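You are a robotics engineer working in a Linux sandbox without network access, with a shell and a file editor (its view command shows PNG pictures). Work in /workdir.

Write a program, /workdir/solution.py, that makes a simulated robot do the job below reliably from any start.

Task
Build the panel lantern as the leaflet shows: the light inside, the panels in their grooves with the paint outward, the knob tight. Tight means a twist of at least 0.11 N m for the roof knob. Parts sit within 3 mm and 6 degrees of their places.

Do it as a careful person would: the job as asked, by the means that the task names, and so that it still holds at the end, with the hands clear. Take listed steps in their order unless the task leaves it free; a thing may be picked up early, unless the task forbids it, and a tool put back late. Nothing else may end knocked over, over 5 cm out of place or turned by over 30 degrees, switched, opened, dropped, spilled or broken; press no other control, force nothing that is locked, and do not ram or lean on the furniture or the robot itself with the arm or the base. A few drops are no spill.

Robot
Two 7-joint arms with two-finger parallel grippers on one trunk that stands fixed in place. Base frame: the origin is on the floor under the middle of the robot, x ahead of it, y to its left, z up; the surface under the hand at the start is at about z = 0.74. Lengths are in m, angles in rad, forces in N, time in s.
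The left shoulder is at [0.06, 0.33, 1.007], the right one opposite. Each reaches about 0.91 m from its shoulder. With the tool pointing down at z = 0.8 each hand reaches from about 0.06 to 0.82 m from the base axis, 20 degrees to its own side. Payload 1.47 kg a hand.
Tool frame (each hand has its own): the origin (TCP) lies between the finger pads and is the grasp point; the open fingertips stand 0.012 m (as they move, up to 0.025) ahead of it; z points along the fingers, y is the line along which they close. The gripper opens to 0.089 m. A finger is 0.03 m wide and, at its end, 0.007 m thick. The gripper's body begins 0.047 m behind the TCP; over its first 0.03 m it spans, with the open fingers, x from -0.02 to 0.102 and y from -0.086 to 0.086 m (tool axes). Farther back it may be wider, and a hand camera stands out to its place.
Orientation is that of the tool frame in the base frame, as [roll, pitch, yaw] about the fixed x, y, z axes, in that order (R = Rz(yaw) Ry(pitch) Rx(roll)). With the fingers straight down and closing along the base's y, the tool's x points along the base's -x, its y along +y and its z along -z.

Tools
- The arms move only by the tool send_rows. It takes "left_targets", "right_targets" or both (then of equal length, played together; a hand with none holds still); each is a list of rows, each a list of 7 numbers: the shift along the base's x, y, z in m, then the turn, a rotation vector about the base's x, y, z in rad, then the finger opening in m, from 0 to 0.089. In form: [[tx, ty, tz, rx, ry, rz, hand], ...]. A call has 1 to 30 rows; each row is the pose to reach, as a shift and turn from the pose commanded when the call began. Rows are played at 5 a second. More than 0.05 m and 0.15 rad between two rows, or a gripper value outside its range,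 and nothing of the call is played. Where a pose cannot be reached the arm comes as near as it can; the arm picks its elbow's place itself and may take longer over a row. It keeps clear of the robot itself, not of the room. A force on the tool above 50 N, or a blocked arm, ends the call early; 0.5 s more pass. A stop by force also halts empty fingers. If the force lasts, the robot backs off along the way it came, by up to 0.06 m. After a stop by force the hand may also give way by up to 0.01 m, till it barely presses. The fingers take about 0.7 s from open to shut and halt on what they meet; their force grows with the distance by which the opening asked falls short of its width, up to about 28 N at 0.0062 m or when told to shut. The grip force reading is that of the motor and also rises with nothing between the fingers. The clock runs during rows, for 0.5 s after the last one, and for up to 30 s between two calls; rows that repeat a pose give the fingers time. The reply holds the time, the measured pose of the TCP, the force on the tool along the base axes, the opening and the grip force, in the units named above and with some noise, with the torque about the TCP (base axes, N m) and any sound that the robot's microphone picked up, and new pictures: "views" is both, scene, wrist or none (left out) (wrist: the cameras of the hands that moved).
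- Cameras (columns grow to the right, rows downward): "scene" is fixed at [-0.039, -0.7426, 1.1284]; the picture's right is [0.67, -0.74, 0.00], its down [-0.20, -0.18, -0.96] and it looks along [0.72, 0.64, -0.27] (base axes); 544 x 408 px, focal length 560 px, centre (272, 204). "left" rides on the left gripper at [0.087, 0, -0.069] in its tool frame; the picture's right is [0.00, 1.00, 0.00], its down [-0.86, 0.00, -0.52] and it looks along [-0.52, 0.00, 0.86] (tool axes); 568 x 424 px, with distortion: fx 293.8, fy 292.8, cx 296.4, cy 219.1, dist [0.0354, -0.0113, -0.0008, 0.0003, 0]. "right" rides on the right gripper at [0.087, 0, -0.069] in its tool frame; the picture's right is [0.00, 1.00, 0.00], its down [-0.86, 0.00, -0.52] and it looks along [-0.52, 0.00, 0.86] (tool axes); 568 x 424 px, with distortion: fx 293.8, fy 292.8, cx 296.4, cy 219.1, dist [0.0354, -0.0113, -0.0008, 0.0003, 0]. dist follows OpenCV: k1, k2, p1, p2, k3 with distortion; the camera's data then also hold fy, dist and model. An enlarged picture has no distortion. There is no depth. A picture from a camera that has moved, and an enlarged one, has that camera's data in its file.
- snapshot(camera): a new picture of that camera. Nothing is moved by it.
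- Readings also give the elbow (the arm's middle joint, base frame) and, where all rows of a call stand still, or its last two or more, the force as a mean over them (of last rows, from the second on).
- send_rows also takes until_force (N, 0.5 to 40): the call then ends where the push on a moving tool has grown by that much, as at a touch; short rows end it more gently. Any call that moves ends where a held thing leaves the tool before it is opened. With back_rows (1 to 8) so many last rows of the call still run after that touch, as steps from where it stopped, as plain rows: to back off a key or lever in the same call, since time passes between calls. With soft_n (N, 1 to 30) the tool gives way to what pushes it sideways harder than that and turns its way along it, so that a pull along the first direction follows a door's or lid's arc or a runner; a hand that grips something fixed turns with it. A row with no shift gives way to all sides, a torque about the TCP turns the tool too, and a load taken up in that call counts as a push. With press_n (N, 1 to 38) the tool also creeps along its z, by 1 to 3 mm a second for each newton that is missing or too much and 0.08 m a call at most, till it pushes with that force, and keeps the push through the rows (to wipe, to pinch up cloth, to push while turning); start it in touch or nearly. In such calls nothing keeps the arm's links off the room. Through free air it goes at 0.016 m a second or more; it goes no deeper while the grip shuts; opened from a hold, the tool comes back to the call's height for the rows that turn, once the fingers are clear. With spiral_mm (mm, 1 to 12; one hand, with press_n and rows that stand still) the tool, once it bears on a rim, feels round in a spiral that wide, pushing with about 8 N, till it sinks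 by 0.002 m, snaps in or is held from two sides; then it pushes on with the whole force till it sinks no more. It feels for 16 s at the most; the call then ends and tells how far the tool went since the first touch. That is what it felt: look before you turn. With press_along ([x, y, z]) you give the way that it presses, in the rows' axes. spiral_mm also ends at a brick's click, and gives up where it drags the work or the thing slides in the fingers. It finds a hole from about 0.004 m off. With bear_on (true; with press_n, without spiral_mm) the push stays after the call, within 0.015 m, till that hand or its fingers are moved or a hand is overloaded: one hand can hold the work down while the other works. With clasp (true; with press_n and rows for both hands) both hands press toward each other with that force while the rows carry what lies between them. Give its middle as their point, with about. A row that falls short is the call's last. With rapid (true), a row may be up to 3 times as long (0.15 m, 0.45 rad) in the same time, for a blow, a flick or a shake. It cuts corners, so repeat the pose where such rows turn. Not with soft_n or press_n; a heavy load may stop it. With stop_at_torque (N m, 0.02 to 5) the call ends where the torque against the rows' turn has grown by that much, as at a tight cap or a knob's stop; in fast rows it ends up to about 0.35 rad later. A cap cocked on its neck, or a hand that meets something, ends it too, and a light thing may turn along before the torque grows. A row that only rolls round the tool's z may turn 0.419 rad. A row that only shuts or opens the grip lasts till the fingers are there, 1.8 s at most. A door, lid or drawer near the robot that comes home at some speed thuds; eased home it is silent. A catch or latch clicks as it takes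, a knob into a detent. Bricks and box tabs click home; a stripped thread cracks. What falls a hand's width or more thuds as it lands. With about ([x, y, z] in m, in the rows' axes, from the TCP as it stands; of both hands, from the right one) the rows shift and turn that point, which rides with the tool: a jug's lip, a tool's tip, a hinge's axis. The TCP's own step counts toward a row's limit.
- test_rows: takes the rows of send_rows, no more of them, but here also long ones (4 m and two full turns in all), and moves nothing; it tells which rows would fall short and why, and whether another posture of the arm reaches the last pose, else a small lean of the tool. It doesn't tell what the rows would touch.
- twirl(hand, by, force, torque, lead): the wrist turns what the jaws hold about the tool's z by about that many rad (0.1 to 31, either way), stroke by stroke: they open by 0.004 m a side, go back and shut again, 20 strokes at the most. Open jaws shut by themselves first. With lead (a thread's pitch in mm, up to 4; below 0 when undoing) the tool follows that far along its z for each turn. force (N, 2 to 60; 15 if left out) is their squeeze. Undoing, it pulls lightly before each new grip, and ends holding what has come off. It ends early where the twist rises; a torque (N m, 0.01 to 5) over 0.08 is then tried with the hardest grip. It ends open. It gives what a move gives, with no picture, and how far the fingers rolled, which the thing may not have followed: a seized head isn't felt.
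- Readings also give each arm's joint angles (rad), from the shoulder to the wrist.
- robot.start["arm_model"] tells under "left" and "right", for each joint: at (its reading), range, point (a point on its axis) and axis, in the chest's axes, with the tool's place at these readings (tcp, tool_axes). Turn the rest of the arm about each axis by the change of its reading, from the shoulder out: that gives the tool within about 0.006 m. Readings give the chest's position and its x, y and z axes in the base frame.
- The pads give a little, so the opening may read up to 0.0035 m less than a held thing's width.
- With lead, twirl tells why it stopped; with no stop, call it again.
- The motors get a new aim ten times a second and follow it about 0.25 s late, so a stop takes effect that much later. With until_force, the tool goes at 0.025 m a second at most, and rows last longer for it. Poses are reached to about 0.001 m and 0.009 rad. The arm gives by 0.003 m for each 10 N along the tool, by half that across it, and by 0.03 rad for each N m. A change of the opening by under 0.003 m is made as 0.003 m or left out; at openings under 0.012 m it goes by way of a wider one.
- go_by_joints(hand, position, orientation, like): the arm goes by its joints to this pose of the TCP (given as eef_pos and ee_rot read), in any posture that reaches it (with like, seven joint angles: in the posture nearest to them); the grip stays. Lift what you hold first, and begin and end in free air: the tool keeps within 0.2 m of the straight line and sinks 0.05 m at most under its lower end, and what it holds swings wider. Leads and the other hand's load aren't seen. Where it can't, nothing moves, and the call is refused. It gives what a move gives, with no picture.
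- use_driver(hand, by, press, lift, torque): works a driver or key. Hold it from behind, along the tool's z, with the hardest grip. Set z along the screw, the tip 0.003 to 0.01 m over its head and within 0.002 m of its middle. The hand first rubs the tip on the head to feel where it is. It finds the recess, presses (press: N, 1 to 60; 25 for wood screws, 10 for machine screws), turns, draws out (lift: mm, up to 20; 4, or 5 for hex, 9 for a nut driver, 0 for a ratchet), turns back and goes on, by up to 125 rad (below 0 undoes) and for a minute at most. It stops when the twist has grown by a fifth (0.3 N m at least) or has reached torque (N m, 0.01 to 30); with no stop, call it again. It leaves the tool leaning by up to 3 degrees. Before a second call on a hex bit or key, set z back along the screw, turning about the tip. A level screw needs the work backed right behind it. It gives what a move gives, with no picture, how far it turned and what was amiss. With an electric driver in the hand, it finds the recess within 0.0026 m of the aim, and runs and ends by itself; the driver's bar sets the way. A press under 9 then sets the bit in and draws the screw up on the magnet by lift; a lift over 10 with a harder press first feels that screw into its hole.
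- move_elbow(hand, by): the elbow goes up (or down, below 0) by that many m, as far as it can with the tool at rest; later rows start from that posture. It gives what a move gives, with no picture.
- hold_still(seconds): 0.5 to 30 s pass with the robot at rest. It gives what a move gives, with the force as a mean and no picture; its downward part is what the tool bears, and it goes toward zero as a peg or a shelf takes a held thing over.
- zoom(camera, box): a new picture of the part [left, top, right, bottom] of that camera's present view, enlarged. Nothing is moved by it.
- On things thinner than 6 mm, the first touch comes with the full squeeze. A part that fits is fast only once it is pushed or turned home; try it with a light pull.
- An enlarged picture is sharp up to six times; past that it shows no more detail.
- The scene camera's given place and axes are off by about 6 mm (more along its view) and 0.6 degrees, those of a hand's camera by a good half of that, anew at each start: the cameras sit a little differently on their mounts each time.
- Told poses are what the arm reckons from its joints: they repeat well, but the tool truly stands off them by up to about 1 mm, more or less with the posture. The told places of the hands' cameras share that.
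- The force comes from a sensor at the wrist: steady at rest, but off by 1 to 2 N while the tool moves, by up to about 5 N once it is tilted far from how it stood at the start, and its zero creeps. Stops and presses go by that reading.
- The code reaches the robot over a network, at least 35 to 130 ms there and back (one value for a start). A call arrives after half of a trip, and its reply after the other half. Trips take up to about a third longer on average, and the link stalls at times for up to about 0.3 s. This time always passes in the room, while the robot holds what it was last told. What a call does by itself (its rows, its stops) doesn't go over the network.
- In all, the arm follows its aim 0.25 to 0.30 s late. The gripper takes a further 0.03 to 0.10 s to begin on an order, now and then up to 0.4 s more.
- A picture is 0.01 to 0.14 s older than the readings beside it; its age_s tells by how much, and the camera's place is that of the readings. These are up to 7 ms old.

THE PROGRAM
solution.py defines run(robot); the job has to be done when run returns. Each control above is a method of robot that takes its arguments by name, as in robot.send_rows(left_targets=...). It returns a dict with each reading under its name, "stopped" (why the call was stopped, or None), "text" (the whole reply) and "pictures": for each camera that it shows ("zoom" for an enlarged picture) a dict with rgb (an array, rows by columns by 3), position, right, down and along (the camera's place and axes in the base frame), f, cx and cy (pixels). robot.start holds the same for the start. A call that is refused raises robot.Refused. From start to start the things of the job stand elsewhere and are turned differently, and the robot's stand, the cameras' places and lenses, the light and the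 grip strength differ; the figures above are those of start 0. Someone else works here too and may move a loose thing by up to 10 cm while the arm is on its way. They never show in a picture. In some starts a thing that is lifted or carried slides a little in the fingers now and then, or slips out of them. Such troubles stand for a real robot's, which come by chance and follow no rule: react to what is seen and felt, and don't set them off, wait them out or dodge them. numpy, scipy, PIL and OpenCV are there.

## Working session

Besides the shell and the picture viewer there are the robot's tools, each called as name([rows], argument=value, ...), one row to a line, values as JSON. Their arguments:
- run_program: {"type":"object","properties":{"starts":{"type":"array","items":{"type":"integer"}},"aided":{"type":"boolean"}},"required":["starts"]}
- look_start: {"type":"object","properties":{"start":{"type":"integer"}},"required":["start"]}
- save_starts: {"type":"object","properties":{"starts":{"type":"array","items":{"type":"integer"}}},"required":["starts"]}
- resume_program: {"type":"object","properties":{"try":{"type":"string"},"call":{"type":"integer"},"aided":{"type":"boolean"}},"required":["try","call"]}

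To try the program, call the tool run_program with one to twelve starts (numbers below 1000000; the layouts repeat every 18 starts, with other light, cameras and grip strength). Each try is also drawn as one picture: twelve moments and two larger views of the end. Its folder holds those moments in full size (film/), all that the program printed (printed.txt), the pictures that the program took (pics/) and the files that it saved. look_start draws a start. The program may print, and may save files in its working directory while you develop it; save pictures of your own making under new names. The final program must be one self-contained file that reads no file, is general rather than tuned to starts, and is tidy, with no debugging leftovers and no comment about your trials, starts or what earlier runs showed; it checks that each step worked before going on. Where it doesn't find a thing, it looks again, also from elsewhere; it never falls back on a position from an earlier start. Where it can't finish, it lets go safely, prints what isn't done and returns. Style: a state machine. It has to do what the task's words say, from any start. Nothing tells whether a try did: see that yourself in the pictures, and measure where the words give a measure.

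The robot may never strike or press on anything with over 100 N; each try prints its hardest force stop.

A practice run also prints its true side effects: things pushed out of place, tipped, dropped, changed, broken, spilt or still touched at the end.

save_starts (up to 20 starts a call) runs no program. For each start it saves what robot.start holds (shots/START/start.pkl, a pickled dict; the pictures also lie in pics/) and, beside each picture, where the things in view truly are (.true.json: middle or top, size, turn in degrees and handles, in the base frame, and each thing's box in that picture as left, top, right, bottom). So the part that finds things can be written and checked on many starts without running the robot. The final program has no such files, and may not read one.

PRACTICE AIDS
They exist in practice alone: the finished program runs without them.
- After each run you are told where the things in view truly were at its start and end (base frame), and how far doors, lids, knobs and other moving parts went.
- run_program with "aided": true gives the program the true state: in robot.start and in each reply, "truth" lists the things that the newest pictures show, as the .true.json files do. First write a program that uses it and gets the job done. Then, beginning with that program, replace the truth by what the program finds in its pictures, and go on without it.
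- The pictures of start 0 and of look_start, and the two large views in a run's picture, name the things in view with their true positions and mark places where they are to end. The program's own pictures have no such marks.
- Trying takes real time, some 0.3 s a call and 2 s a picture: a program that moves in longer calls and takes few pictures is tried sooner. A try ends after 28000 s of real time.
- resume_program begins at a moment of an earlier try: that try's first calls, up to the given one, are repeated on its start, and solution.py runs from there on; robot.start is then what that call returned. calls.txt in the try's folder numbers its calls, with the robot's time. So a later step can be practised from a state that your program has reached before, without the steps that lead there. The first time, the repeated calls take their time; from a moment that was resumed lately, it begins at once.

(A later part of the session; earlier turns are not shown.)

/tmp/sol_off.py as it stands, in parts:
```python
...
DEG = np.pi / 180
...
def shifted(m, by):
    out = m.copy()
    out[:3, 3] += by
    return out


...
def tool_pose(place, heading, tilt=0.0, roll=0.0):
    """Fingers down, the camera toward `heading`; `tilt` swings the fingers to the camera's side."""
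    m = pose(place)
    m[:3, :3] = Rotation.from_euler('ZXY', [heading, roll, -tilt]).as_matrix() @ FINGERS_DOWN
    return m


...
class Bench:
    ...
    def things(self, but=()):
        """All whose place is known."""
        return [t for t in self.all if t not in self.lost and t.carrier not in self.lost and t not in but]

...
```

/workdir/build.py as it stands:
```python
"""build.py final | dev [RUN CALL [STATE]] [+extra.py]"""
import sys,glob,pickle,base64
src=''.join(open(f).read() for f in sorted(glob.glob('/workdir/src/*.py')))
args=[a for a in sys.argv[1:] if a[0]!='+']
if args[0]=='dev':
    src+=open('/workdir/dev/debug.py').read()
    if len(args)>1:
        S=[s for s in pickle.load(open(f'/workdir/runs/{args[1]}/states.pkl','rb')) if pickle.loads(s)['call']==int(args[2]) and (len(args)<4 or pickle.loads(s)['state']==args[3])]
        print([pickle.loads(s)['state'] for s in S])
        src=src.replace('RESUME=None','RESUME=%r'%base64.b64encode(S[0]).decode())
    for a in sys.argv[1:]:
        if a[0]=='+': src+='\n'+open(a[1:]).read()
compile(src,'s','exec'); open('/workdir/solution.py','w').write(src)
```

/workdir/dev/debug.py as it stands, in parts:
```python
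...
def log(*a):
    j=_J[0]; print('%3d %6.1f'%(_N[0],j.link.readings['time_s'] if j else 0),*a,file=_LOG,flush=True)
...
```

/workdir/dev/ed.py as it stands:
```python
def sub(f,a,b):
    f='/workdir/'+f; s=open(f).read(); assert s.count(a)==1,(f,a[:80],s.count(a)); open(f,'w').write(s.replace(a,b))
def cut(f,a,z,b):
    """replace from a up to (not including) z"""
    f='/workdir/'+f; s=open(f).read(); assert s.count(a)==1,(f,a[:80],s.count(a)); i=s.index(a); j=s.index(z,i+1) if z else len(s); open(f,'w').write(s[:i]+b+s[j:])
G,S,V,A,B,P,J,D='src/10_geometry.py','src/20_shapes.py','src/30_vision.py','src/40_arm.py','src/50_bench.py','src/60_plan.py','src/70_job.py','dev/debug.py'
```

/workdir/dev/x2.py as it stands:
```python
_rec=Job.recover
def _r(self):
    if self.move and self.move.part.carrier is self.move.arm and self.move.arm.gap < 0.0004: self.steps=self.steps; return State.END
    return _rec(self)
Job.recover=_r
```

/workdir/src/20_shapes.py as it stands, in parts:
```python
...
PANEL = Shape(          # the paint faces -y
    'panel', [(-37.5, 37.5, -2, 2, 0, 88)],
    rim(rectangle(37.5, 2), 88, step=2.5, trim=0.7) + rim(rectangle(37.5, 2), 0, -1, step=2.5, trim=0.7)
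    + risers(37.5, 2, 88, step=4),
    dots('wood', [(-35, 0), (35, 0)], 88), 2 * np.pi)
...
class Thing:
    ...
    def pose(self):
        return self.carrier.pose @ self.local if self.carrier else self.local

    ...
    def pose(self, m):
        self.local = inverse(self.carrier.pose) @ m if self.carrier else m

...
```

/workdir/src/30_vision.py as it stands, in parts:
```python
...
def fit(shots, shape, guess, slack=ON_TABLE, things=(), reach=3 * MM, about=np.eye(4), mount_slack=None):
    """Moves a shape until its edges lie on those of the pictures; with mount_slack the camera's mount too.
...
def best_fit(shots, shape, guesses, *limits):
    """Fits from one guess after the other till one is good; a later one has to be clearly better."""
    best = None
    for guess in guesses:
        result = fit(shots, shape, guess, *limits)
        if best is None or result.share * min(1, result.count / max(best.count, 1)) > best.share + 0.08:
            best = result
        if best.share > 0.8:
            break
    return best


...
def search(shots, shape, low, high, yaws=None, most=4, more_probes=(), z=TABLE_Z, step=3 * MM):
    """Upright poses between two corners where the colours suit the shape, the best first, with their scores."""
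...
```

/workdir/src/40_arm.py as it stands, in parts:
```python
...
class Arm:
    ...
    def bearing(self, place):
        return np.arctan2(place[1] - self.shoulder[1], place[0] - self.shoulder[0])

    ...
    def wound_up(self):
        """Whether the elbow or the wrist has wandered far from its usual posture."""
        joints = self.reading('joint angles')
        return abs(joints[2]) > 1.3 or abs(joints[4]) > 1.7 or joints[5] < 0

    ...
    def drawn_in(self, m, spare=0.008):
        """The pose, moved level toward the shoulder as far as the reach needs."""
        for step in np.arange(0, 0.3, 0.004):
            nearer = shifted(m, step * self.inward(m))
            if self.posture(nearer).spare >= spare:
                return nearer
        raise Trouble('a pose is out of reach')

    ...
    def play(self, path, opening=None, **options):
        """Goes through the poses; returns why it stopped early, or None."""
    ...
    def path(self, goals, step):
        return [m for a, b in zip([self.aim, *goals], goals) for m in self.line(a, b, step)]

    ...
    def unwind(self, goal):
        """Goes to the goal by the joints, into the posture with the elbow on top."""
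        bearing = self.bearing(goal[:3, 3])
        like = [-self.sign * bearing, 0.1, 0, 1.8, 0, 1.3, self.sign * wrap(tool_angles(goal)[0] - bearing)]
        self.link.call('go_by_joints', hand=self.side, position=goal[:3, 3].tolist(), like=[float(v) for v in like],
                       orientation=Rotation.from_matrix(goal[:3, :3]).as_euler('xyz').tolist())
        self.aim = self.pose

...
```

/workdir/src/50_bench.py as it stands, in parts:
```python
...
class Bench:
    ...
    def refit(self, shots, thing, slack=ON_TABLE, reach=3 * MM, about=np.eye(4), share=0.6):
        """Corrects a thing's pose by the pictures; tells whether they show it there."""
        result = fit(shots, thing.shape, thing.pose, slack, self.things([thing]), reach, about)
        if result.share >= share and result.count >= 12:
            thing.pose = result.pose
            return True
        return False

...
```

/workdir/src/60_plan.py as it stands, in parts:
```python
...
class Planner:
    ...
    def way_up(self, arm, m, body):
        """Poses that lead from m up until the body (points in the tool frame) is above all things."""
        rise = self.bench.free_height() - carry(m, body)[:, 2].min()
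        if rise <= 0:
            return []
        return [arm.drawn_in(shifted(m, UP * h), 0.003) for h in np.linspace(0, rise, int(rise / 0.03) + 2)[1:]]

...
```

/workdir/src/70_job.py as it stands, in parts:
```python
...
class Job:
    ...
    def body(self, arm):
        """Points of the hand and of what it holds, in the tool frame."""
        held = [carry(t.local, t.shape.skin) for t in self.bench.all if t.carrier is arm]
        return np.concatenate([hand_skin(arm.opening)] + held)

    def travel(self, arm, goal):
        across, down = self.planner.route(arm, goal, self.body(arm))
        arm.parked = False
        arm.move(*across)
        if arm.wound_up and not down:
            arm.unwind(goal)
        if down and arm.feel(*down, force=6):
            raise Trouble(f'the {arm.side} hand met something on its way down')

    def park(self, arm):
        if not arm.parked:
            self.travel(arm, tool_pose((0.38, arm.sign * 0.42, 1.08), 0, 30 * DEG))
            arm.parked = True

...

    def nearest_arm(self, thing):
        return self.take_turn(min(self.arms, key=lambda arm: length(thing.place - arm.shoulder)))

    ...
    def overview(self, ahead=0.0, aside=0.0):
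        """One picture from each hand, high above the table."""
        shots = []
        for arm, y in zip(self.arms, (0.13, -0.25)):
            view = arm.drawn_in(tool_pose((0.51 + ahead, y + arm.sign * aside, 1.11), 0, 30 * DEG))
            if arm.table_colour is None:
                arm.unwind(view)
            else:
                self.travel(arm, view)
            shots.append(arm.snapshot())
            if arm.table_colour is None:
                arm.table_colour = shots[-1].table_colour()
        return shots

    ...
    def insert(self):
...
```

View /workdir/pics/a.png

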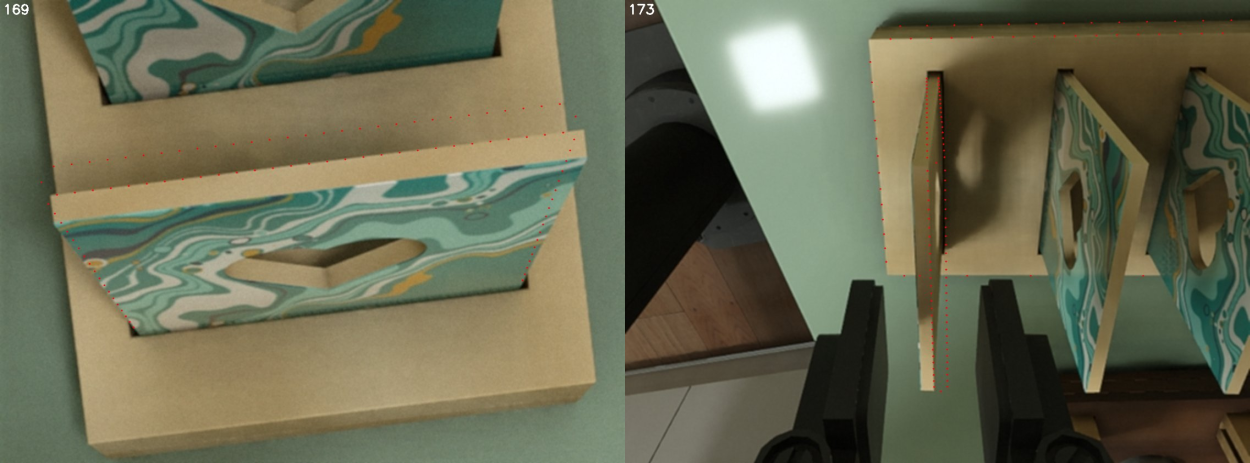

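```bash
cd /workdir && python3 - <<'E'
import sys; sys.path.insert(0,'dev')
from ed import *
sub(B,"""        result = fit(shots, thing.shape, thing.pose, slack, self.things([thing]), reach, about)
""","""        leans = (0, 1.4, -1.4, 2.8, -2.8, 4.2, -4.2) if thing.shape is PANEL else [0]      # its edges lie close together
        guesses = [thing.pose @ pose(turn=(lean * DEG, 0, 0)) for lean in leans]
        result = best_fit(shots, thing.shape, guesses, slack, self.things([thing]), reach, about)
""")
sub(V,"if best.share > 0.8:","if best.share > (0.9 if shape is PANEL else 0.8):")
sub(A,"return abs(joints[2]) > 1.3 or abs(joints[4]) > 1.7 or joints[5] < 0","return np.abs(joints[[0, 2, 4]]).max() > 1.8 or joints[5] < 0")
sub(J,"""        if arm.wound_up and not down:
            arm.unwind(goal)
""","")
cut(J,"    def park(self","    def nearest_arm",'''    def unwind(self, arm):
        """Lifts the hand well above all things and sets the arm's joints back there."""
        arm.play(arm.path(self.planner.way_up(arm, arm.aim, self.body(arm)), 0.035))
        heading = arm.bearing(arm.aim[:3, 3])
        high = tool_pose(arm.shoulder + (0.36 * np.cos(heading), 0.36 * np.sin(heading), 0.08), heading, 10 * DEG)
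        arm.play(arm.path([shifted(arm.aim, high[:3, 3] - arm.aim[:3, 3])], 0.035))
        arm.unwind(high)
        arm.parked = False

    def park(self, arm):
        if not arm.parked:
            if arm.wound_up:
                self.unwind(arm)
            self.travel(arm, tool_pose((0.38, arm.sign * 0.42, 1.08), 0, 30 * DEG))
            arm.parked = True

    def take_turn(self, arm):
        """Gets the other arm out of the way, and this one into shape."""
        self.park(self.arms[arm is self.arms[0]])
        if arm.wound_up and not self.move:
            self.unwind(arm)
        return arm

''')
sub(J,"""        for arm, y in zip(self.arms, (0.13, -0.25)):
            view = arm.drawn_in(tool_pose((0.51 + ahead, y + arm.sign * aside, 1.11), 0, 30 * DEG))""",
"""        for arm in sorted(self.arms, key=lambda arm: arm.parked):
            view = arm.drawn_in(tool_pose((0.51 + ahead, arm.sign * (0.19 + aside) - 0.06, 1.11), 0, 30 * DEG))""")
E
python3 build.py dev 013_start3 165 ARRANGE +dev/x2.py
cat > lg.py <<'E'
"""lg.py RUN FROM TO [regex-to-drop]  compact log"""
import sys,re,glob
f=glob.glob('/workdir/runs/%s*/log.txt'%sys.argv[1])[0]; a,b=int(sys.argv[2]),int(sys.argv[3]); drop=sys.argv[4] if len(sys.argv)>4 else None
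prev=None
for l in open(f):
    m=re.match(r' *(\d+) +([\d.]+) +(.*)',l)
    if not m: print(l.rstrip()[:200]); continue
    if not a<=int(m[1])<=b: continue
    t=m[3]
    if drop and re.search(drop,t): continue
    if re.match(r'send . 3  at',t) and 'STOP' not in t:
        if prev=='d': continue
        prev='d'
    else: prev=None
    t=re.sub(r' q3.*?q7 \S+','',t).replace('h/t/r ','').replace('share ','').replace('until_f=','u')
    t=re.sub(r'(\d\.\d)\d\b(?=[ )])',r'\1',t) if t.startswith('fit') and 0 else t
    print(m[1],t[:170])
E
```

```text
['ARRANGE']
```

resume_program(try="013_start3", call=165, aided=true)

```text
start 3: the program ran to its end; ended at 774 s after 372 calls; force stops 0; side effects: lantern roof is still touched; picture: runs/016_start3/film.png
truly, at the start (base frame, m): lantern base middle [0.574, -0.025, 0.751], turned 171.0 degrees; battery tea light middle [0.723, 0.277, 0.758], turned 86.0 degrees; grooved post middle [0.633, -0.183, 0.806], turned -90.0 degrees; grooved post middle [0.633, -0.243, 0.806], turned 90.0 degrees; grooved post middle [0.693, -0.183, 0.806], turned 0.0 degrees; grooved post middle [0.693, -0.243, 0.806], turned -180.0 degrees; poured panel middle [0.499, 0.188, 0.792], turned -102.0 degrees; poured panel middle [0.545, 0.178, 0.792], turned -102.0 degrees; poured panel middle [0.587, 0.169, 0.792], turned -102.0 degrees; poured panel middle [0.633, 0.16, 0.792], turned -102.0 degrees; lantern roof middle [0.565, -0.362, 0.76], turned -14.0 degrees; roof knob middle [0.729, -0.324, 0.754], turned 134.0 degrees; slotted block middle [0.566, 0.174, 0.751], turned -102.0 degrees; post block middle [0.663, -0.213, 0.752], turned -90.0 degrees
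truly, at the end (base frame, m): lantern base middle [0.576, -0.027, 0.751], turned 173.0 degrees; battery tea light middle [0.576, -0.027, 0.774], turned 48.0 degrees; grooved post middle [0.538, 0.022, 0.806], turned -96.0 degrees; grooved post middle [0.624, 0.011, 0.806], turned 172.0 degrees; grooved post middle [0.613, -0.075, 0.806], turned 83.0 degrees; grooved post middle [0.527, -0.064, 0.806], turned -7.0 degrees; poured panel middle [0.581, 0.016, 0.806], turned 172.0 degrees; poured panel middle [0.533, -0.021, 0.806], turned -98.0 degrees; poured panel middle [0.57, -0.069, 0.806], turned -8.0 degrees; poured panel middle [0.618, -0.032, 0.806], turned 83.0 degrees; lantern roof middle [0.387, -0.42, 1.067], turned -33.0 degrees; roof knob middle [0.729, -0.324, 0.754], turned 134.0 degrees
ALIGN: the base is not where it was
ALIGN: the base is not where it was
PICK: the roof is not between the fingers
SURVEY: not found: knob, post block, roof
Not done: the roof, the knob
```

```bash
cd /workdir && grep "RESULT\|TROUBLE\|PICK" runs/016_start3/log.txt | cut -c1-110;  n=$(grep -m1 "PICK the roof" runs/016_start3/log.txt | awk '{print $1}'); python3 lg.py 016 $n $((n+14))
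```

```text
169  251.7 PICK panel 1 right panel try 0
182  283.0 RESULT panel try 0 RELEASE off x 0.07..0.10 y -0.34..0.19 left 0.2
190  294.6 PICK panel 2 left panel try 0
224  339.9 RESULT panel try 1 GAUGE off x -0.27..-0.25 y -0.24..0.07 left 85.6
247  372.0 RESULT panel try 1 RELEASE off x 0.11..0.13 y -0.27..0.02 left 0.5
256  384.1 PICK panel 3 left panel try 0
288  433.5 RESULT panel try 1 GAUGE off x 0.11..0.12 y -0.14..0.12 left 4.0
323  480.8 RESULT panel try 2 GAUGE off x -0.09..-0.09 y 0.12..0.22 left 5.1
362  533.0 RESULT panel try 2 RELEASE off x 0.21..0.23 y -0.15..0.21 left 1.6
369  540.2 PICK panel 4 left panel try 0
384  566.2 RESULT panel try 1 GAUGE off x 0.28..0.28 y -0.25..-0.16 left 90.9
392  575.5 RESULT panel try 2 ALIGN off x 0.38..0.38 y -0.30..-0.29 left 90.0
413  598.3 RESULT panel try 3 ALIGN off x -0.55..-0.53 y -0.15..0.27 left 89.6
419  604.6 RESULT panel try 4 ALIGN off x 0.38..0.38 y -0.22..-0.20 left 89.9
433  620.7 RESULT panel try 5 ALIGN off x -0.14..-0.13 y -0.70..-0.40 left 90.0
454  642.4 TROUBLE the base is not where it was
469  664.1 TROUBLE the base is not where it was
511  725.3 RESULT panel try 5 RELEASE off x 0.20..0.21 y 0.41..0.63 left 1.0
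518  737.3 PICK the roof right roof try 0
523  747.8 TROUBLE the roof is not between the fingers
535  767.0 TROUBLE not found: knob, post block, roof
518 fit roof [518] 0.83 n 118 d (0.58 -0.24 -0.94 | 0.00 0.00 -0.09) at 564.7 -362.0 739.4  T 0.3 0.0 0.6 y1 t0
518 PICK the roof right roof try 0
519 send r 6  at 563.9 -361.9 902.2 15.5 0.2 0.1 F [ 0.8 -0.1 -0.2] Tz -0.01 gap 60.0 
520 send r 18 u6 at 564.3 -362.0 812.9 15.5 0.3 0.1 F [ 1.2 -0.4 -0.2] Tz -0.01 gap 60.0 
521 fit roof [521] 0.87 n 123 d (0.18 0.71 0.35 | 0.00 0.00 0.01) at 565.1 -361.4 739.7  T -0.1 -0.6 0.3 y1 t0
522 send r 8 u6 at 564.5 -361.1 773.6 15.5 0.2 0.2 F [ 0.5 -0.2 -0.3] Tz -0.01 gap 60.0 
523 send r 1  at 564.7 -361.2 773.8 15.5 0.3 0.1 F [ 0.8 -0.2  0. ] Tz -0.02 gap 35.6 
523 TROUBLE the roof is not between the fingers
523 RECOVER the roof right roof try 0
523 SURVEY the roof 
524 send r 13  at 509.3 -250.2 1109.4 0.1 30.0 0.2 F [ 2.1 -1.3 -1.3] Tz 0.08 gap 35.6 
526 send l 11  at 510.0 129.6 1109.7 0.1 29.9 -0.1 F [-0.4  0.3 -0.2] Tz -0.04 gap 18.0 
527 fit base [525, 527] 0.45 n 115 d (-0.64 0.55 0.02 | 0.00 0.00 0.03) at 575.0 -25.5 739.0  T 1.0 -1.5 1.0 y1 t0
527 fit roof [525, 527] 0.00 n 152 d (0.00 0.00 0.00 | 0.00 0.00 0.00) at 565.1 -361.4 739.7  T -48.1 111.4 337.3 y-18 t30
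527 fit panel block [525, 527] 0.99 n 132 d (-0.56 0.04 0.57 | 0.00 0.00 0.00) at 566.2 174.9 738.1  T -1.2 -0.9 1.9 y0 t0
527 fit post block [525, 527] 0.54 n 142 d (-2.21 -0.33 -0.21 | 0.00 0.00 -0.24) at 660.6 -214.0 737.9  T 2.4 1.0 2.1 y1 t0
527 fit knob [525, 527] 0.84 n 61 d (0.12 -0.11 0.00 | 0.00 0.00 0.00) at 728.2 -324.8 740.0  T 0.8 0.8 -0.5 y0 t0
528 send l 4  at 580.0 191.0 1110.3 0.1 30.0 -0.1 F [-0.4  0.   0.2] Tz -0.01 gap 18.0 
530 send r 4  at 579.9 -310.2 1109.6 0.1 30.0 0.2 F [ 1.9 -1.3 -1. ] Tz 0.1 gap 35.6 
531 fit panel block [529, 531] 0.88 n 92 d (0.27 1.20 0.25 | 0.00 0.00 -0.12) at 565.1 175.5 738.4  T -0.1 -1.5 1.6 y0 t0
531 fit knob [529, 531] 0.00 n 55 d (0.00 0.00 0.00 | 0.00 0.00 0.00) at 728.2 -324.8 740.0  T 0.8 0.8 -0.5 y0 t0
532 send l 6  at 459.8 270.4 1110.2 0.1 30.1 -0.1 F [-0.3  0.2 -0.1] Tz -0.02 gap 18.0 
```

```bash
cd /workdir && python3 lg.py 016 222 224; python3 lg.py 016 286 288;  python3 lg.py 016 321 323; python3 lg.py 016 376 392; ls runs/016_start3/ov_3[89]* runs/016_start3/ov_50* runs/016_start3/ov_52*| tr '\n' ' '
```

```text
222 send l 3  at 530.8 -19.7 938.6 -99.9 -0.6 -0.0 F [-0.2  0.1  0.2] Tz -0.01 gap 4.0 
222 INSERT panel 2 left panel try 0
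223 send l 7 u3 at 531.1 -19.8 932.8 -99.9 -0.6 -0.0 F [-0.5  0.1  0. ] Tz 0.0 gap 4.0 
224 send l 30 u6 at 531.0 -20.6 931.8 -99.9 -0.7 0.2 F [-0.4  0.  -0.2] Tz -0.01 gap 4.0 STOP row 3 (left hand): the force on the tool changed by as much
224 RESULT panel try 1 GAUGE off x -0.27..-0.25 y -0.24..0.07 left 85.6
224 GAUGE panel 2 left panel try 1
286 send l 3  at 568.1 -68.2 939.2 -8.8 0.2 -0.0 F [-0.7  0.2 -0.3] Tz -0.02 gap 4.0 
286 INSERT panel 3 left panel try 0
287 send l 7 u3 at 568.6 -68.2 932.6 -8.8 0.2 -0.0 F [-0.4  0.2  0. ] Tz -0.01 gap 4.0 
288 send l 30 u6 at 567.5 -68.2 850.5 -8.8 0.1 -0.0 F [-1.3  0.5  0.5] Tz -0.02 gap 4.0 STOP row 30 (left hand): the force on the tool changed by as muc
288 RESULT panel try 1 GAUGE off x 0.11..0.12 y -0.14..0.12 left 4.0
288 GAUGE panel 3 left panel try 1
321 send l 3  at 565.5 -66.9 944.0 -9.2 3.3 -0.4 F [-0.6  0.1 -0.3] Tz -0.01 gap 4.0 
321 INSERT panel 3 left panel try 1
322 send l 8 u3 at 565.6 -66.9 935.6 -9.2 3.3 -0.3 F [-0.6  0.2  0. ] Tz -0.01 gap 4.0 
323 send l 30 u6 at 565.6 -66.9 855.7 -9.2 3.3 -0.3 F [-0.6  0.2  0. ] Tz 0.0 gap 4.0 STOP row 30 (left hand): the force on the tool changed by as muc
323 RESULT panel try 2 GAUGE off x -0.09..-0.09 y 0.12..0.22 left 5.1
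323 GAUGE panel 3 left panel try 2
376 send l 26  at 620.6 -16.7 968.1 -83.2 -0.0 0.0 F [-0.2  0.4 -0.6] Tz -0.01 gap 4.0 
377 send l 3  at 619.0 -32.1 967.4 -97.6 -0.0 -0.0 F [-0.2  0.2  0. ] Tz -0.01 gap 4.0 
378 fit panel [378] 0.92 n 63 d (-0.23 0.45 0.04 | -0.12 0.31 -0.05) at 618.5 -32.3 882.7  T 0.6 -1.0 -0.7 y1 t0
378 fit base [378] 1.00 n 12 d (-0.76 -0.01 -0.00 | 0.00 0.00 -0.06) at 575.2 -26.8 740.0  T 0.8 -0.2 -0.0 y1 t0
378 fit post [378] 0.64 n 22 d (0.15 0.22 0.01 | -0.26 0.17 0.12) at 612.5 -75.2 748.3  T -0.1 -0.0 -0.3 y1 t0
378 fit post [378] 0.93 n 27 d (-0.15 0.01 0.00 | 0.02 0.25 0.10) at 623.9 10.1 748.3  T 0.3 0.7 -0.3 y0 t0
379 send l 7 u4 at 620.1 -32.0 941.6 -96.2 -0.4 0.1 F [-0.6  0.1  0. ] Tz -0.01 gap 4.0 
380 fit panel [380] 0.93 n 58 d (-0.60 0.30 0.04 | 0.08 0.14 -0.07) at 619.5 -32.2 857.0  T 0.6 0.1 -1.0 y0 t0
380 fit base [380] 0.92 n 12 d (-0.10 0.24 0.01 | 0.00 0.00 -0.10) at 575.1 -26.6 740.0  T 0.9 -0.4 -0.0 y1 t0
380 fit post [380] 0.45 n 20 d (-0.06 0.06 -0.00 | -0.07 -0.08 -0.15) at 612.2 -75.0 748.3  T 0.2 -0.1 -0.3 y1 t0
380 fit post [380] 0.93 n 29 d (0.08 0.17 0.00 | -0.09 -0.03 0.07) at 623.8 10.1 748.3  T 0.4 0.8 -0.3 y0 t0
381 send l 3  at 619.7 -31.4 939.9 -96.3 -0.4 0.1 F [-0.6  0.1 -0.3] Tz -0.02 gap 4.0 
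383 fit panel [383] 1.00 n 30 d (0.12 0.01 -0.00 | -0.09 0.05 -0.03) at 618.6 -32.0 855.1  T 1.3 0.1 -0.1 y0 t0
383 fit base [383] 1.00 n 12 d (-0.02 -0.10 -0.00 | 0.00 0.00 -0.00) at 575.1 -26.7 740.0  T 0.9 -0.3 -0.0 y1 t0
383 fit post [383] 0.52 n 21 d (-0.07 -0.09 -0.00 | 0.11 -0.09 0.11) at 612.4 -75.2 748.3  T -0.0 0.1 -0.3 y1 t0
383 fit post [383] 1.00 n 14 d (-0.06 0.00 0.00 | 0.00 0.05 0.09) at 623.8 10.0 748.3  T 0.4 0.9 -0.3 y0 t0
383 INSERT panel 4 left panel try 0
384 send l 8 u3 at 620.0 -32.6 937.5 -96.3 -0.6 -0.3 F [-0.3  0.3  0.9] Tz -0.02 gap 4.0 STOP row 7 (left hand): the force on the tool changed by as much
384 RESULT panel try 1 GAUGE off x 0.28..0.28 y -0.25..-0.16 left 90.9
384 GAUGE panel 4 left panel try 1
385 send l 3  at 612.3 -31.4 945.3 -96.3 -0.6 -0.3 F [-0.4  0.4  0.2] Tz -0.02 gap 4.0 
386 send l 7 u3 at 612.8 -31.7 937.2 -96.3 -0.6 -0.3 F [-0.4  0.5  0.2] Tz -0.02 gap 4.0 STOP row 7 (left hand): the force on the tool changed by as much
387 send l 3  at 619.7 -32.2 941.0 -96.3 -0.6 -0.3 F [-0.4  0.3 -0.3] Tz -0.02 gap 4.0 
387 ALIGN panel 4 left panel try 1
388 fit panel [388] 1.00 n 60 d (0.59 0.20 0.00 | 0.21 -0.08 -0.09) at 618.4 -31.2 855.8  T 0.3 -0.6 0.2 y1 t0
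388 fit base [388] 1.00 n 12 d (0.07 0.11 0.00 | 0.00 0.00 0.17) at 575.2 -26.6 740.0  T 0.8 -0.4 -0.0 y1 t0
388 fit post [388] 0.55 n 20 d (-0.12 -0.04 -0.01 | 0.04 -0.14 -0.07) at 612.5 -75.0 748.3  T -0.1 -0.0 -0.3 y1 t0
388 fit post [388] 1.00 n 14 d (-0.09 0.00 0.00 | 0.00 0.02 0.13) at 623.9 10.2 748.3  T 0.4 0.7 -0.3 y-0 t0
389 send l 3  at 619.2 -32.4 939.9 -96.2 -0.4 0.2 F [-0.2  0.2 -0.3] Tz -0.02 gap 4.0 
390 fit panel [390] 1.00 n 58 d (-0.03 -0.03 0.00 | 0.06 0.04 -0.06) at 618.6 -31.9 854.7  T 0.4 -0.2 0.3 y1 t0
390 fit base [390] 0.92 n 12 d (-0.12 -0.07 0.00 | 0.00 0.00 -0.16) at 575.1 -26.6 740.0  T 0.9 -0.4 -0.0 y1 t0
390 fit post [390] 0.57 n 21 d (-0.11 0.11 -0.00 | -0.13 -0.13 0.18) at 612.1 -75.1 748.3  T 0.4 0.1 -0.3 y1 t0
390 fit post [390] 1.00 n 14 d (0.04 -0.00 0.00 | 0.00 0.04 -0.06) at 623.8 10.0 748.3  T 0.5 0.9 -0.3 y0 t0
390 INSERT panel 4 left panel try 1
391 send l 7 u3 at 619.5 -32.5 937.2 -96.3 -0.4 0.2 F [-0.5  0.4  0.9] Tz -0.02 gap 4.0 STOP row 7 (left hand): the force on the tool changed by as much
392 send l 2  at 619.1 -32.6 939.9 -96.3 -0.4 0.1 F [-0.3  0.1 -0.1] Tz -0.02 gap 4.0 
392 RESULT panel try 2 ALIGN off x 0.38..0.38 y -0.30..-0.29 left 90.0
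392 ALIGN panel 4 left panel try 2
runs/016_start3/ov_380.jpg runs/016_start3/ov_383.jpg runs/016_start3/ov_388.jpg runs/016_start3/ov_390.jpg runs/016_start3/ov_393.jpg runs/016_start3/ov_397.jpg runs/016_start3/ov_502.jpg runs/016_start3/ov_521.jpg runs/016_start3/ov_525.jpg runs/016_start3/ov_527.jpg runs/016_start3/ov_529.jpg 
```

```bash
cd /workdir; ls; wc -l src/*.py dev/*.py; cat src/10_geometry.py src/20_shapes.py
```

```text
build.py
dev
lg.py
mont.py
pics
runs
shots
solution.py
src
start0
  163 src/10_geometry.py
  185 src/20_shapes.py
  233 src/30_vision.py
  191 src/40_arm.py
   85 src/50_bench.py
  138 src/60_plan.py
  389 src/70_job.py
   99 dev/debug.py
   26 dev/e1.py
   29 dev/e2.py
   15 dev/e3.py
   27 dev/e4.py
   32 dev/e5.py
    9 dev/e6.py
    6 dev/ed.py
   49 dev/fit0.py
   18 dev/off.py
   13 dev/rect.py
   25 dev/t1.py
   19 dev/t2.py
   17 dev/t3.py
   48 dev/t4.py
   10 dev/truth.py
   16 dev/x1.py
    5 dev/x2.py
   46 dev/xlib.py
 1893 total
"""Builds the panel lantern: base, light, four posts, four panels, roof, knob.

Things are found by fitting their outlines to the pictures of the hands' cameras.
A state machine takes one part after the other through pick, align, insert and check.
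Lengths are in m and angles in rad, unless a name or a comment says otherwise.
"""
import collections
import enum
import functools
import heapq
import itertools

import cv2
import numpy as np
from scipy.ndimage import gaussian_filter1d
from scipy.spatial.transform import Rotation

MM = 0.001
DEG = np.pi / 180
QUARTER = np.pi / 2
TABLE_Z = 0.74
UP = np.array([0.0, 0.0, 1.0])
CORNERS = ((1, 1), (-1, 1), (-1, -1), (1, -1))


class Trouble(Exception):
    """A step did not work."""


# ---------------------------------------------------------------- poses

def pose(place=(0, 0, 0), turn=(0, 0, 0)):
    """A 4 x 4 pose from a place and a rotation vector."""
    m = np.eye(4)
    m[:3, :3] = cv2.Rodrigues(np.array(turn, float))[0]
    m[:3, 3] = place
    return m


def upright(x, y, z, yaw=0.0):
    return pose((x, y, z), (0, 0, yaw))


def inverse(m):
    out = np.eye(4)
    out[:3, :3] = m[:3, :3].T
    out[:3, 3] = -m[:3, :3].T @ m[:3, 3]
    return out


def carry(m, points):
    """Points given in the frame m, in the frame that m is given in."""
    return np.asarray(points) @ m[:3, :3].T + m[:3, 3]


def shifted(m, by):
    out = m.copy()
    out[:3, 3] += by
    return out


def turn_between(a, b):
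    return Rotation.from_matrix(b[:3, :3] @ a[:3, :3].T).as_rotvec()


def yaw_of(m):
    return np.arctan2(m[1, 0], m[0, 0])


def lean_of(m):
    return np.arccos(np.clip(m[2, 2], -1, 1))


def wrap(angle, period=2 * np.pi):
    return (angle + period / 2) % period - period / 2


def length(v):
    return float(np.linalg.norm(v))


FINGERS_DOWN = np.diag([1.0, -1.0, -1.0])


def tool_pose(place, heading, tilt=0.0, roll=0.0):
    """Fingers down, the camera toward `heading`; `tilt` swings the fingers to the camera's side."""
    m = pose(place)
    m[:3, :3] = Rotation.from_euler('ZXY', [heading, roll, -tilt]).as_matrix() @ FINGERS_DOWN
    return m


def tool_angles(m):
    heading, roll, pitch = Rotation.from_matrix(m[:3, :3] @ FINGERS_DOWN).as_euler('ZXY')
    return np.array([heading, -pitch, roll])


# ---------------------------------------------------------------- solids

def boxes(*spans):
    """Boxes as [low corner, high corner], from spans (x0, x1, y0, y1, z0, z1) in mm."""
    return np.sort(np.array(spans, float).reshape(-1, 3, 2), axis=2).transpose(0, 2, 1) * MM


def round_boxes(radius, z0, z1):
    """Spans of three boxes that together come close to an upright cylinder."""
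    return [(-a * radius, a * radius, -b * radius, b * radius, z0, z1)
            for a, b in ((0.97, 0.35), (0.73, 0.73), (0.35, 0.97))]


def skin(solids, step=8 * MM):
    """Points all over the faces of some boxes."""
    out = []
    for low, high in solids:
        axes = [np.linspace(a, b, int(np.ceil((b - a) / step)) + 1) for a, b in zip(low, high)]
        grid = np.stack(np.meshgrid(*axes), -1).reshape(-1, 3)
        out.append(grid[(np.isclose(grid, low) | np.isclose(grid, high)).any(1)])
    return np.concatenate(out)


def distance_to(points, frame, solids):
    """How far each point is from the nearest of the boxes; below 0 inside."""
    local = carry(inverse(frame), points)[:, None]
    beyond = np.maximum(solids[:, 0] - local, local - solids[:, 1])
    return (np.linalg.norm(np.maximum(beyond, 0), axis=2) + np.minimum(beyond.max(2), 0)).min(1)


def hidden_by(points, eye, frame, solids, grow):
    """Which points the boxes, grown on all sides, hide from the eye."""
    back = inverse(frame)
    start = carry(back, eye)
    way = carry(back, points) - start
    way = np.where(np.abs(way) < 1e-9, 1e-9, way)[:, None]
    a, b = (solids[:, 0] - grow - start) / way, (solids[:, 1] + grow - start) / way
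    enter, leave = np.minimum(a, b).max(2), np.maximum(a, b).min(2)
    return ((enter < leave) & (enter < 1) & (leave > 0)).any(1)


def tip_ahead(gap):
    """How far the fingertips stand ahead of the TCP."""
    return 0.0247 - 0.0127 * (max(gap, 0) / 0.089) ** 2.6


def finger_boxes(gap):
    g, tip = gap / 2 / MM, tip_ahead(gap) / MM
    spans = []
    for s in (1, -1):
        spans += [(-15, 15, s * g, s * (g + 7), tip - 52, tip),
                  (-10, 10, s * g, s * (g + 15), tip - 50, tip - 12),
                  (-14, 14, s * g, s * (g + 22), tip - 60, tip - 42),
                  (-9, 9, s * g, s * (g + 38), tip - 72, tip - 52),
                  (-9, 9, s * g, s * (55 + 0.72 * g), tip - 100, tip - 61)]
    return boxes(*spans)


HAND_BOXES = boxes((-30, 30, -52, 52, -160, -47), (-56, -30, -20, 20, -118, -72),
                   (66, 104, -22, 22, -102, -58), (30, 80, -8, 8, -125, -82), (-45, 45, -45, 45, -290, -160))
HAND_SKIN = skin(HAND_BOXES, 12 * MM)


@functools.cache
def hand_skin(gap):
    return np.concatenate([skin(finger_boxes(gap)), HAND_SKIN])


# ---------------------------------------------------------------- shapes (in mm, the origin under the middle)
# An edge sample is [point, direction, normal of one face, normal of the other face].

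def straight_edge(a, b, one, other, step=5.0, trim=1.0):
    a, b = np.array(a, float), np.array(b, float)
    along = (b - a) / length(b - a)
    room = length(b - a) - 2 * trim
    count = max(1, round(room / step))
    return [(a + along * (trim + room * (k + 0.5) / count), along, one, other) for k in range(count)]


def rim(corners, z, facing=1, **spacing):
    """The edges round a level face; its corners go counter-clockwise (clockwise for a hole)."""
    out = []
    for (ax, ay), (bx, by) in zip(corners, corners[1:] + corners[:1]):
        outward = np.array([by - ay, ax - bx, 0]) / np.hypot(bx - ax, by - ay)
        out += straight_edge((ax, ay, z), (bx, by, z), facing * UP, outward, **spacing)
    return out


def rectangle(half_x, half_y, x=0, y=0):
    return [(x + a * half_x, y + b * half_y) for a, b in CORNERS]


def ring(radius, z, facing=1, count=32, x=0, y=0):
    """A round edge; the radius of a hole is below 0."""
    out = []
    for angle in np.arange(count) * 2 * np.pi / count:
        outward = np.array([np.cos(angle), np.sin(angle), 0])
        out.append(((x, y, z) + radius * outward, np.cross(UP, outward), facing * UP, outward))
    return out


def risers(half_x, half_y, height, **spacing):
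    return [sample for a, b in CORNERS for sample in straight_edge(
        (a * half_x, b * half_y, 0), (a * half_x, b * half_y, height), (a, 0, 0), (0, b, 0), **spacing)]


def slab(half_x, half_y, height):
    corners = rectangle(half_x, half_y)
    return rim(corners, height, step=7, trim=4) + rim(corners, 0, -1, step=10, trim=4)


def dots(colour, outline, z):
    """Colour probes on an outline's corners and between them."""
    corners = np.array(outline, float)
    between = [a + (b - a) * t for a, b in zip(corners, np.roll(corners, -1, 0))
               for t in np.linspace(0, 1, max(1, round(length(b - a) / 20)), endpoint=False)]
    return [(colour, x, y, z) for x, y in between]


def circle(radius, count=10):
    return [(radius * np.cos(a), radius * np.sin(a)) for a in np.arange(count) * 2 * np.pi / count]


class Shape:
    def __init__(self, name, spans, edges=(), probes=(), period=0.0, drums=(), rounded=False):
        self.name = name
        self.period = period            # the turn that leaves it alike; 0 for a round thing
        self.rounded = rounded          # its edges show only where they are its outline
        self.solids = boxes(*spans)
        self.skin = skin(self.solids)
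        self.height = self.solids[:, 1, 2].max()
        self.radius = np.hypot(*self.skin[:, :2].T).max()
        self.edges = np.array(edges, float).reshape(-1, 4, 3) * np.array([MM, 1, 1, 1])[:, None]
        self.drums = np.array(drums, float).reshape(-1, 3) * MM     # radius, from z, to z
        self.probes = [(colour, np.array(point) * MM) for colour, *point in probes]


SOCKETS = [(43 * a, 43 * b) for a, b in CORNERS]
GROOVED = [(9.9, 9.9), (2.6, 9.9), (2.6, 5), (-2.6, 5), (-2.6, 9.9), (-9.9, 9.9), (-9.9, -9.9), (9.9, -9.9),
           (9.9, -2.6), (5, -2.6), (5, 2.6), (9.9, 2.6)]
GROOVE_LIPS = [sample for s in (1, -1) for sample in
               straight_edge((10, 2.5 * s, 14), (10, 2.5 * s, 104), (1, 0, 0), (1, 0, 0), step=12)
               + straight_edge((2.5 * s, 10, 14), (2.5 * s, 10, 104), (0, 1, 0), (0, 1, 0), step=12)]

BASE = Shape(
    'base', [(-64, 64, -64, 64, 0, 22)],
    slab(64, 64, 22) + ring(-19.8, 22, count=20)
    + [sample for x, y in SOCKETS for sample in rim(rectangle(10.5, 10.5, x, y)[::-1], 22, step=4)],
    dots('brown', rectangle(59, 59), 22) + dots('brown', circle(28), 22) + dots('table', rectangle(72, 72), 11),
    QUARTER)
ROOF = Shape(
    'roof', [(-64, 64, -64, 64, 0, 8)] + round_boxes(16, 8, 28) + [(-4, 4, -4, 4, 28, 40)],
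    slab(64, 64, 8) + [sample for x, y in SOCKETS for sample in ring(-4.8, 8, count=12, x=x, y=y)]
    + ring(15.8, 28, count=16),
    dots('brown', rectangle(59, 59), 8) + dots('brown', circle(28), 8) + dots('table', rectangle(71, 71), 4),
    QUARTER, [(4, 29, 38)])
POST_BLOCK = Shape(
    'post block', [(-52, 52, -52, 52, 0, 24)], slab(52, 52, 24),
    dots('wood', rectangle(47, 47), 24) + dots('wood', circle(20), 24) + dots('table', rectangle(60, 60), 12), QUARTER)
PANEL_BLOCK = Shape(
    'panel block', [(-50, 50, -90, 90, 0, 22)], slab(50, 90, 22),
    dots('wood', rectangle(45, 85), 22) + dots('table', rectangle(58, 98), 11), np.pi)
POST = Shape(           # the grooves face +x and +y
    'post', [(-10, 10, -10, 10, 0, 104), (-4, 4, -4, 4, 104, 116)],
    rim(GROOVED, 104, step=1.6, trim=0.7) + rim(rectangle(10, 10), 0, -1, step=1.5)
    + risers(10, 10, 104, step=6) + GROOVE_LIPS,
    [('wood', x, y, z) for x, y in rectangle(7, 7) for z in (30, 65, 104)], 2 * np.pi)
PANEL = Shape(          # the paint faces -y
    'panel', [(-37.5, 37.5, -2, 2, 0, 88)],
    rim(rectangle(37.5, 2), 88, step=2.5, trim=0.7) + rim(rectangle(37.5, 2), 0, -1, step=2.5, trim=0.7)
    + risers(37.5, 2, 88, step=4),
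    dots('wood', [(-35, 0), (35, 0)], 88), 2 * np.pi)
LIGHT = Shape(
    'light', round_boxes(19, 0, 18) + [(-4.5, 4.5, -4.5, 4.5, 18, 37)],
    ring(18.45, 17.45, count=48) + ring(18.45, 0.55, -1, count=48),
    dots('white', circle(14), 18) + [('flame', 0, 0, 26)] * 4 + dots('table', circle(28), 9),
    drums=[(19, 2, 16)], rounded=True)
KNOB = Shape(
    'knob', round_boxes(9, 0, 15) + round_boxes(13.8, 15, 27),
    ring(13.7, 25.5) + ring(13.7, 15, -1) + ring(9, 0, -1, count=16),
    dots('gold', circle(9), 26) + dots('table', circle(22), 18),
    drums=[(13.7, 16, 25), (9, 1, 13)])
LEAFLET = Shape(        # it leans back toward +x
    'leaflet', [(0.45 * z, 200, -212, 212, z, z + 27) for z in range(0, 270, 27)],
    probes=[probe for y in range(-204, 205, 24) for probe in (('white', 3, y, 6), ('table', -9, y, 0))]
    + [probe for s in (1, -1) for z in (5, 12, 19, 26) for probe in
       (('white', 0.47 * z, 205 * s, z), ('table', 0.47 * z, 218 * s, z))], period=2 * np.pi)

POST_HOLES = [upright(30 * MM * a, 30 * MM * b, 8 * MM) for a, b in CORNERS]
PANEL_SLOTS = [upright(0, y * MM, 8 * MM) for y in (-67.5, -22.5, 22.5, 67.5)]
LIGHT_SEAT = upright(0, 0, 16 * MM)
POST_SEATS = [upright(x * MM, y * MM, 8 * MM, np.pi + k * QUARTER) for k, (x, y) in enumerate(SOCKETS)]
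PANEL_SEATS = [upright(0, 0, 0, k * QUARTER) @ upright(0, 43 * MM, 22 * MM, np.pi) for k in range(4)]
ROOF_SEAT = upright(0, 0, 112 * MM)
KNOB_SEAT = upright(0, 0, 28 * MM)

# How far a part travels inside what takes it.
ENTRY = {LIGHT: 6 * MM, POST: 14 * MM, PANEL: 90 * MM, ROOF: 12 * MM, KNOB: 12 * MM}

Grasp = collections.namedtuple('Grasp', 'tool pads width opening overlap cost')


def grasps(width, opening, top, depth, headings, tilts):
    """Ways to shut the jaws on a part, their tips twice `depth` below its `top`; the first tilt is the best."""
    out, height = [], top - depth
    for heading, (rank, tilt) in itertools.product(headings, enumerate(tilts)):
        tool = tool_pose((0, 0, height * MM), heading * DEG, tilt * DEG)
        tool = shifted(tool, tool[:3, 2] * (depth * MM - tip_ahead(width * MM)))
        out.append(Grasp(tool, upright(0, 0, height * MM, heading * DEG),
                         width * MM, opening * MM, 2 * depth * MM, 0.25 * rank))
    return out


ROUND, SQUARE = range(0, 360, 30), range(0, 360, 90)
FOR_BUILDING = {LIGHT: grasps(38, 62, 18, 5, ROUND, [0]),
                POST: grasps(20, 40, 104, 16, SQUARE, [20, 10, 30, 0]),
                PANEL: grasps(4, 22, 88, 14, [0, 180], [0]),
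                ROOF: grasps(32, 60, 28, 8.5, ROUND, [0]),
                KNOB: grasps(27.5, 52, 26, 8, ROUND, [0])}
FOR_MOVING = {LIGHT: grasps(38, 62, 18, 5, ROUND, [0, 15, 30]),
              POST: grasps(20, 40, 104, 16, SQUARE, [20, 0, 40]),
              PANEL: grasps(75, 89, 88, 11, [90, 270], [20, 35, 5]),
              ROOF: grasps(32, 60, 28, 6.5, ROUND, [0, 15]),
              KNOB: grasps(27.5, 52, 26, 8, ROUND, [0, 15, 30])}


class Thing:
    """A thing that lies on the table or rides with a carrier: a block, the base or a hand."""

    def __init__(self, shape, place, carrier=None):
        self.shape, self.carrier, self.local = shape, carrier, place

    @property
    def pose(self):
        return self.carrier.pose @ self.local if self.carrier else self.local

    @pose.setter
    def pose(self, m):
        self.local = inverse(self.carrier.pose) @ m if self.carrier else m

    @property
    def place(self):
        return self.pose[:3, 3]

    @property
    def points(self):
        return carry(self.pose, self.shape.skin)

    def ride_with(self, carrier):
        m = self.pose
        self.carrier = carrier
        self.pose = m
```

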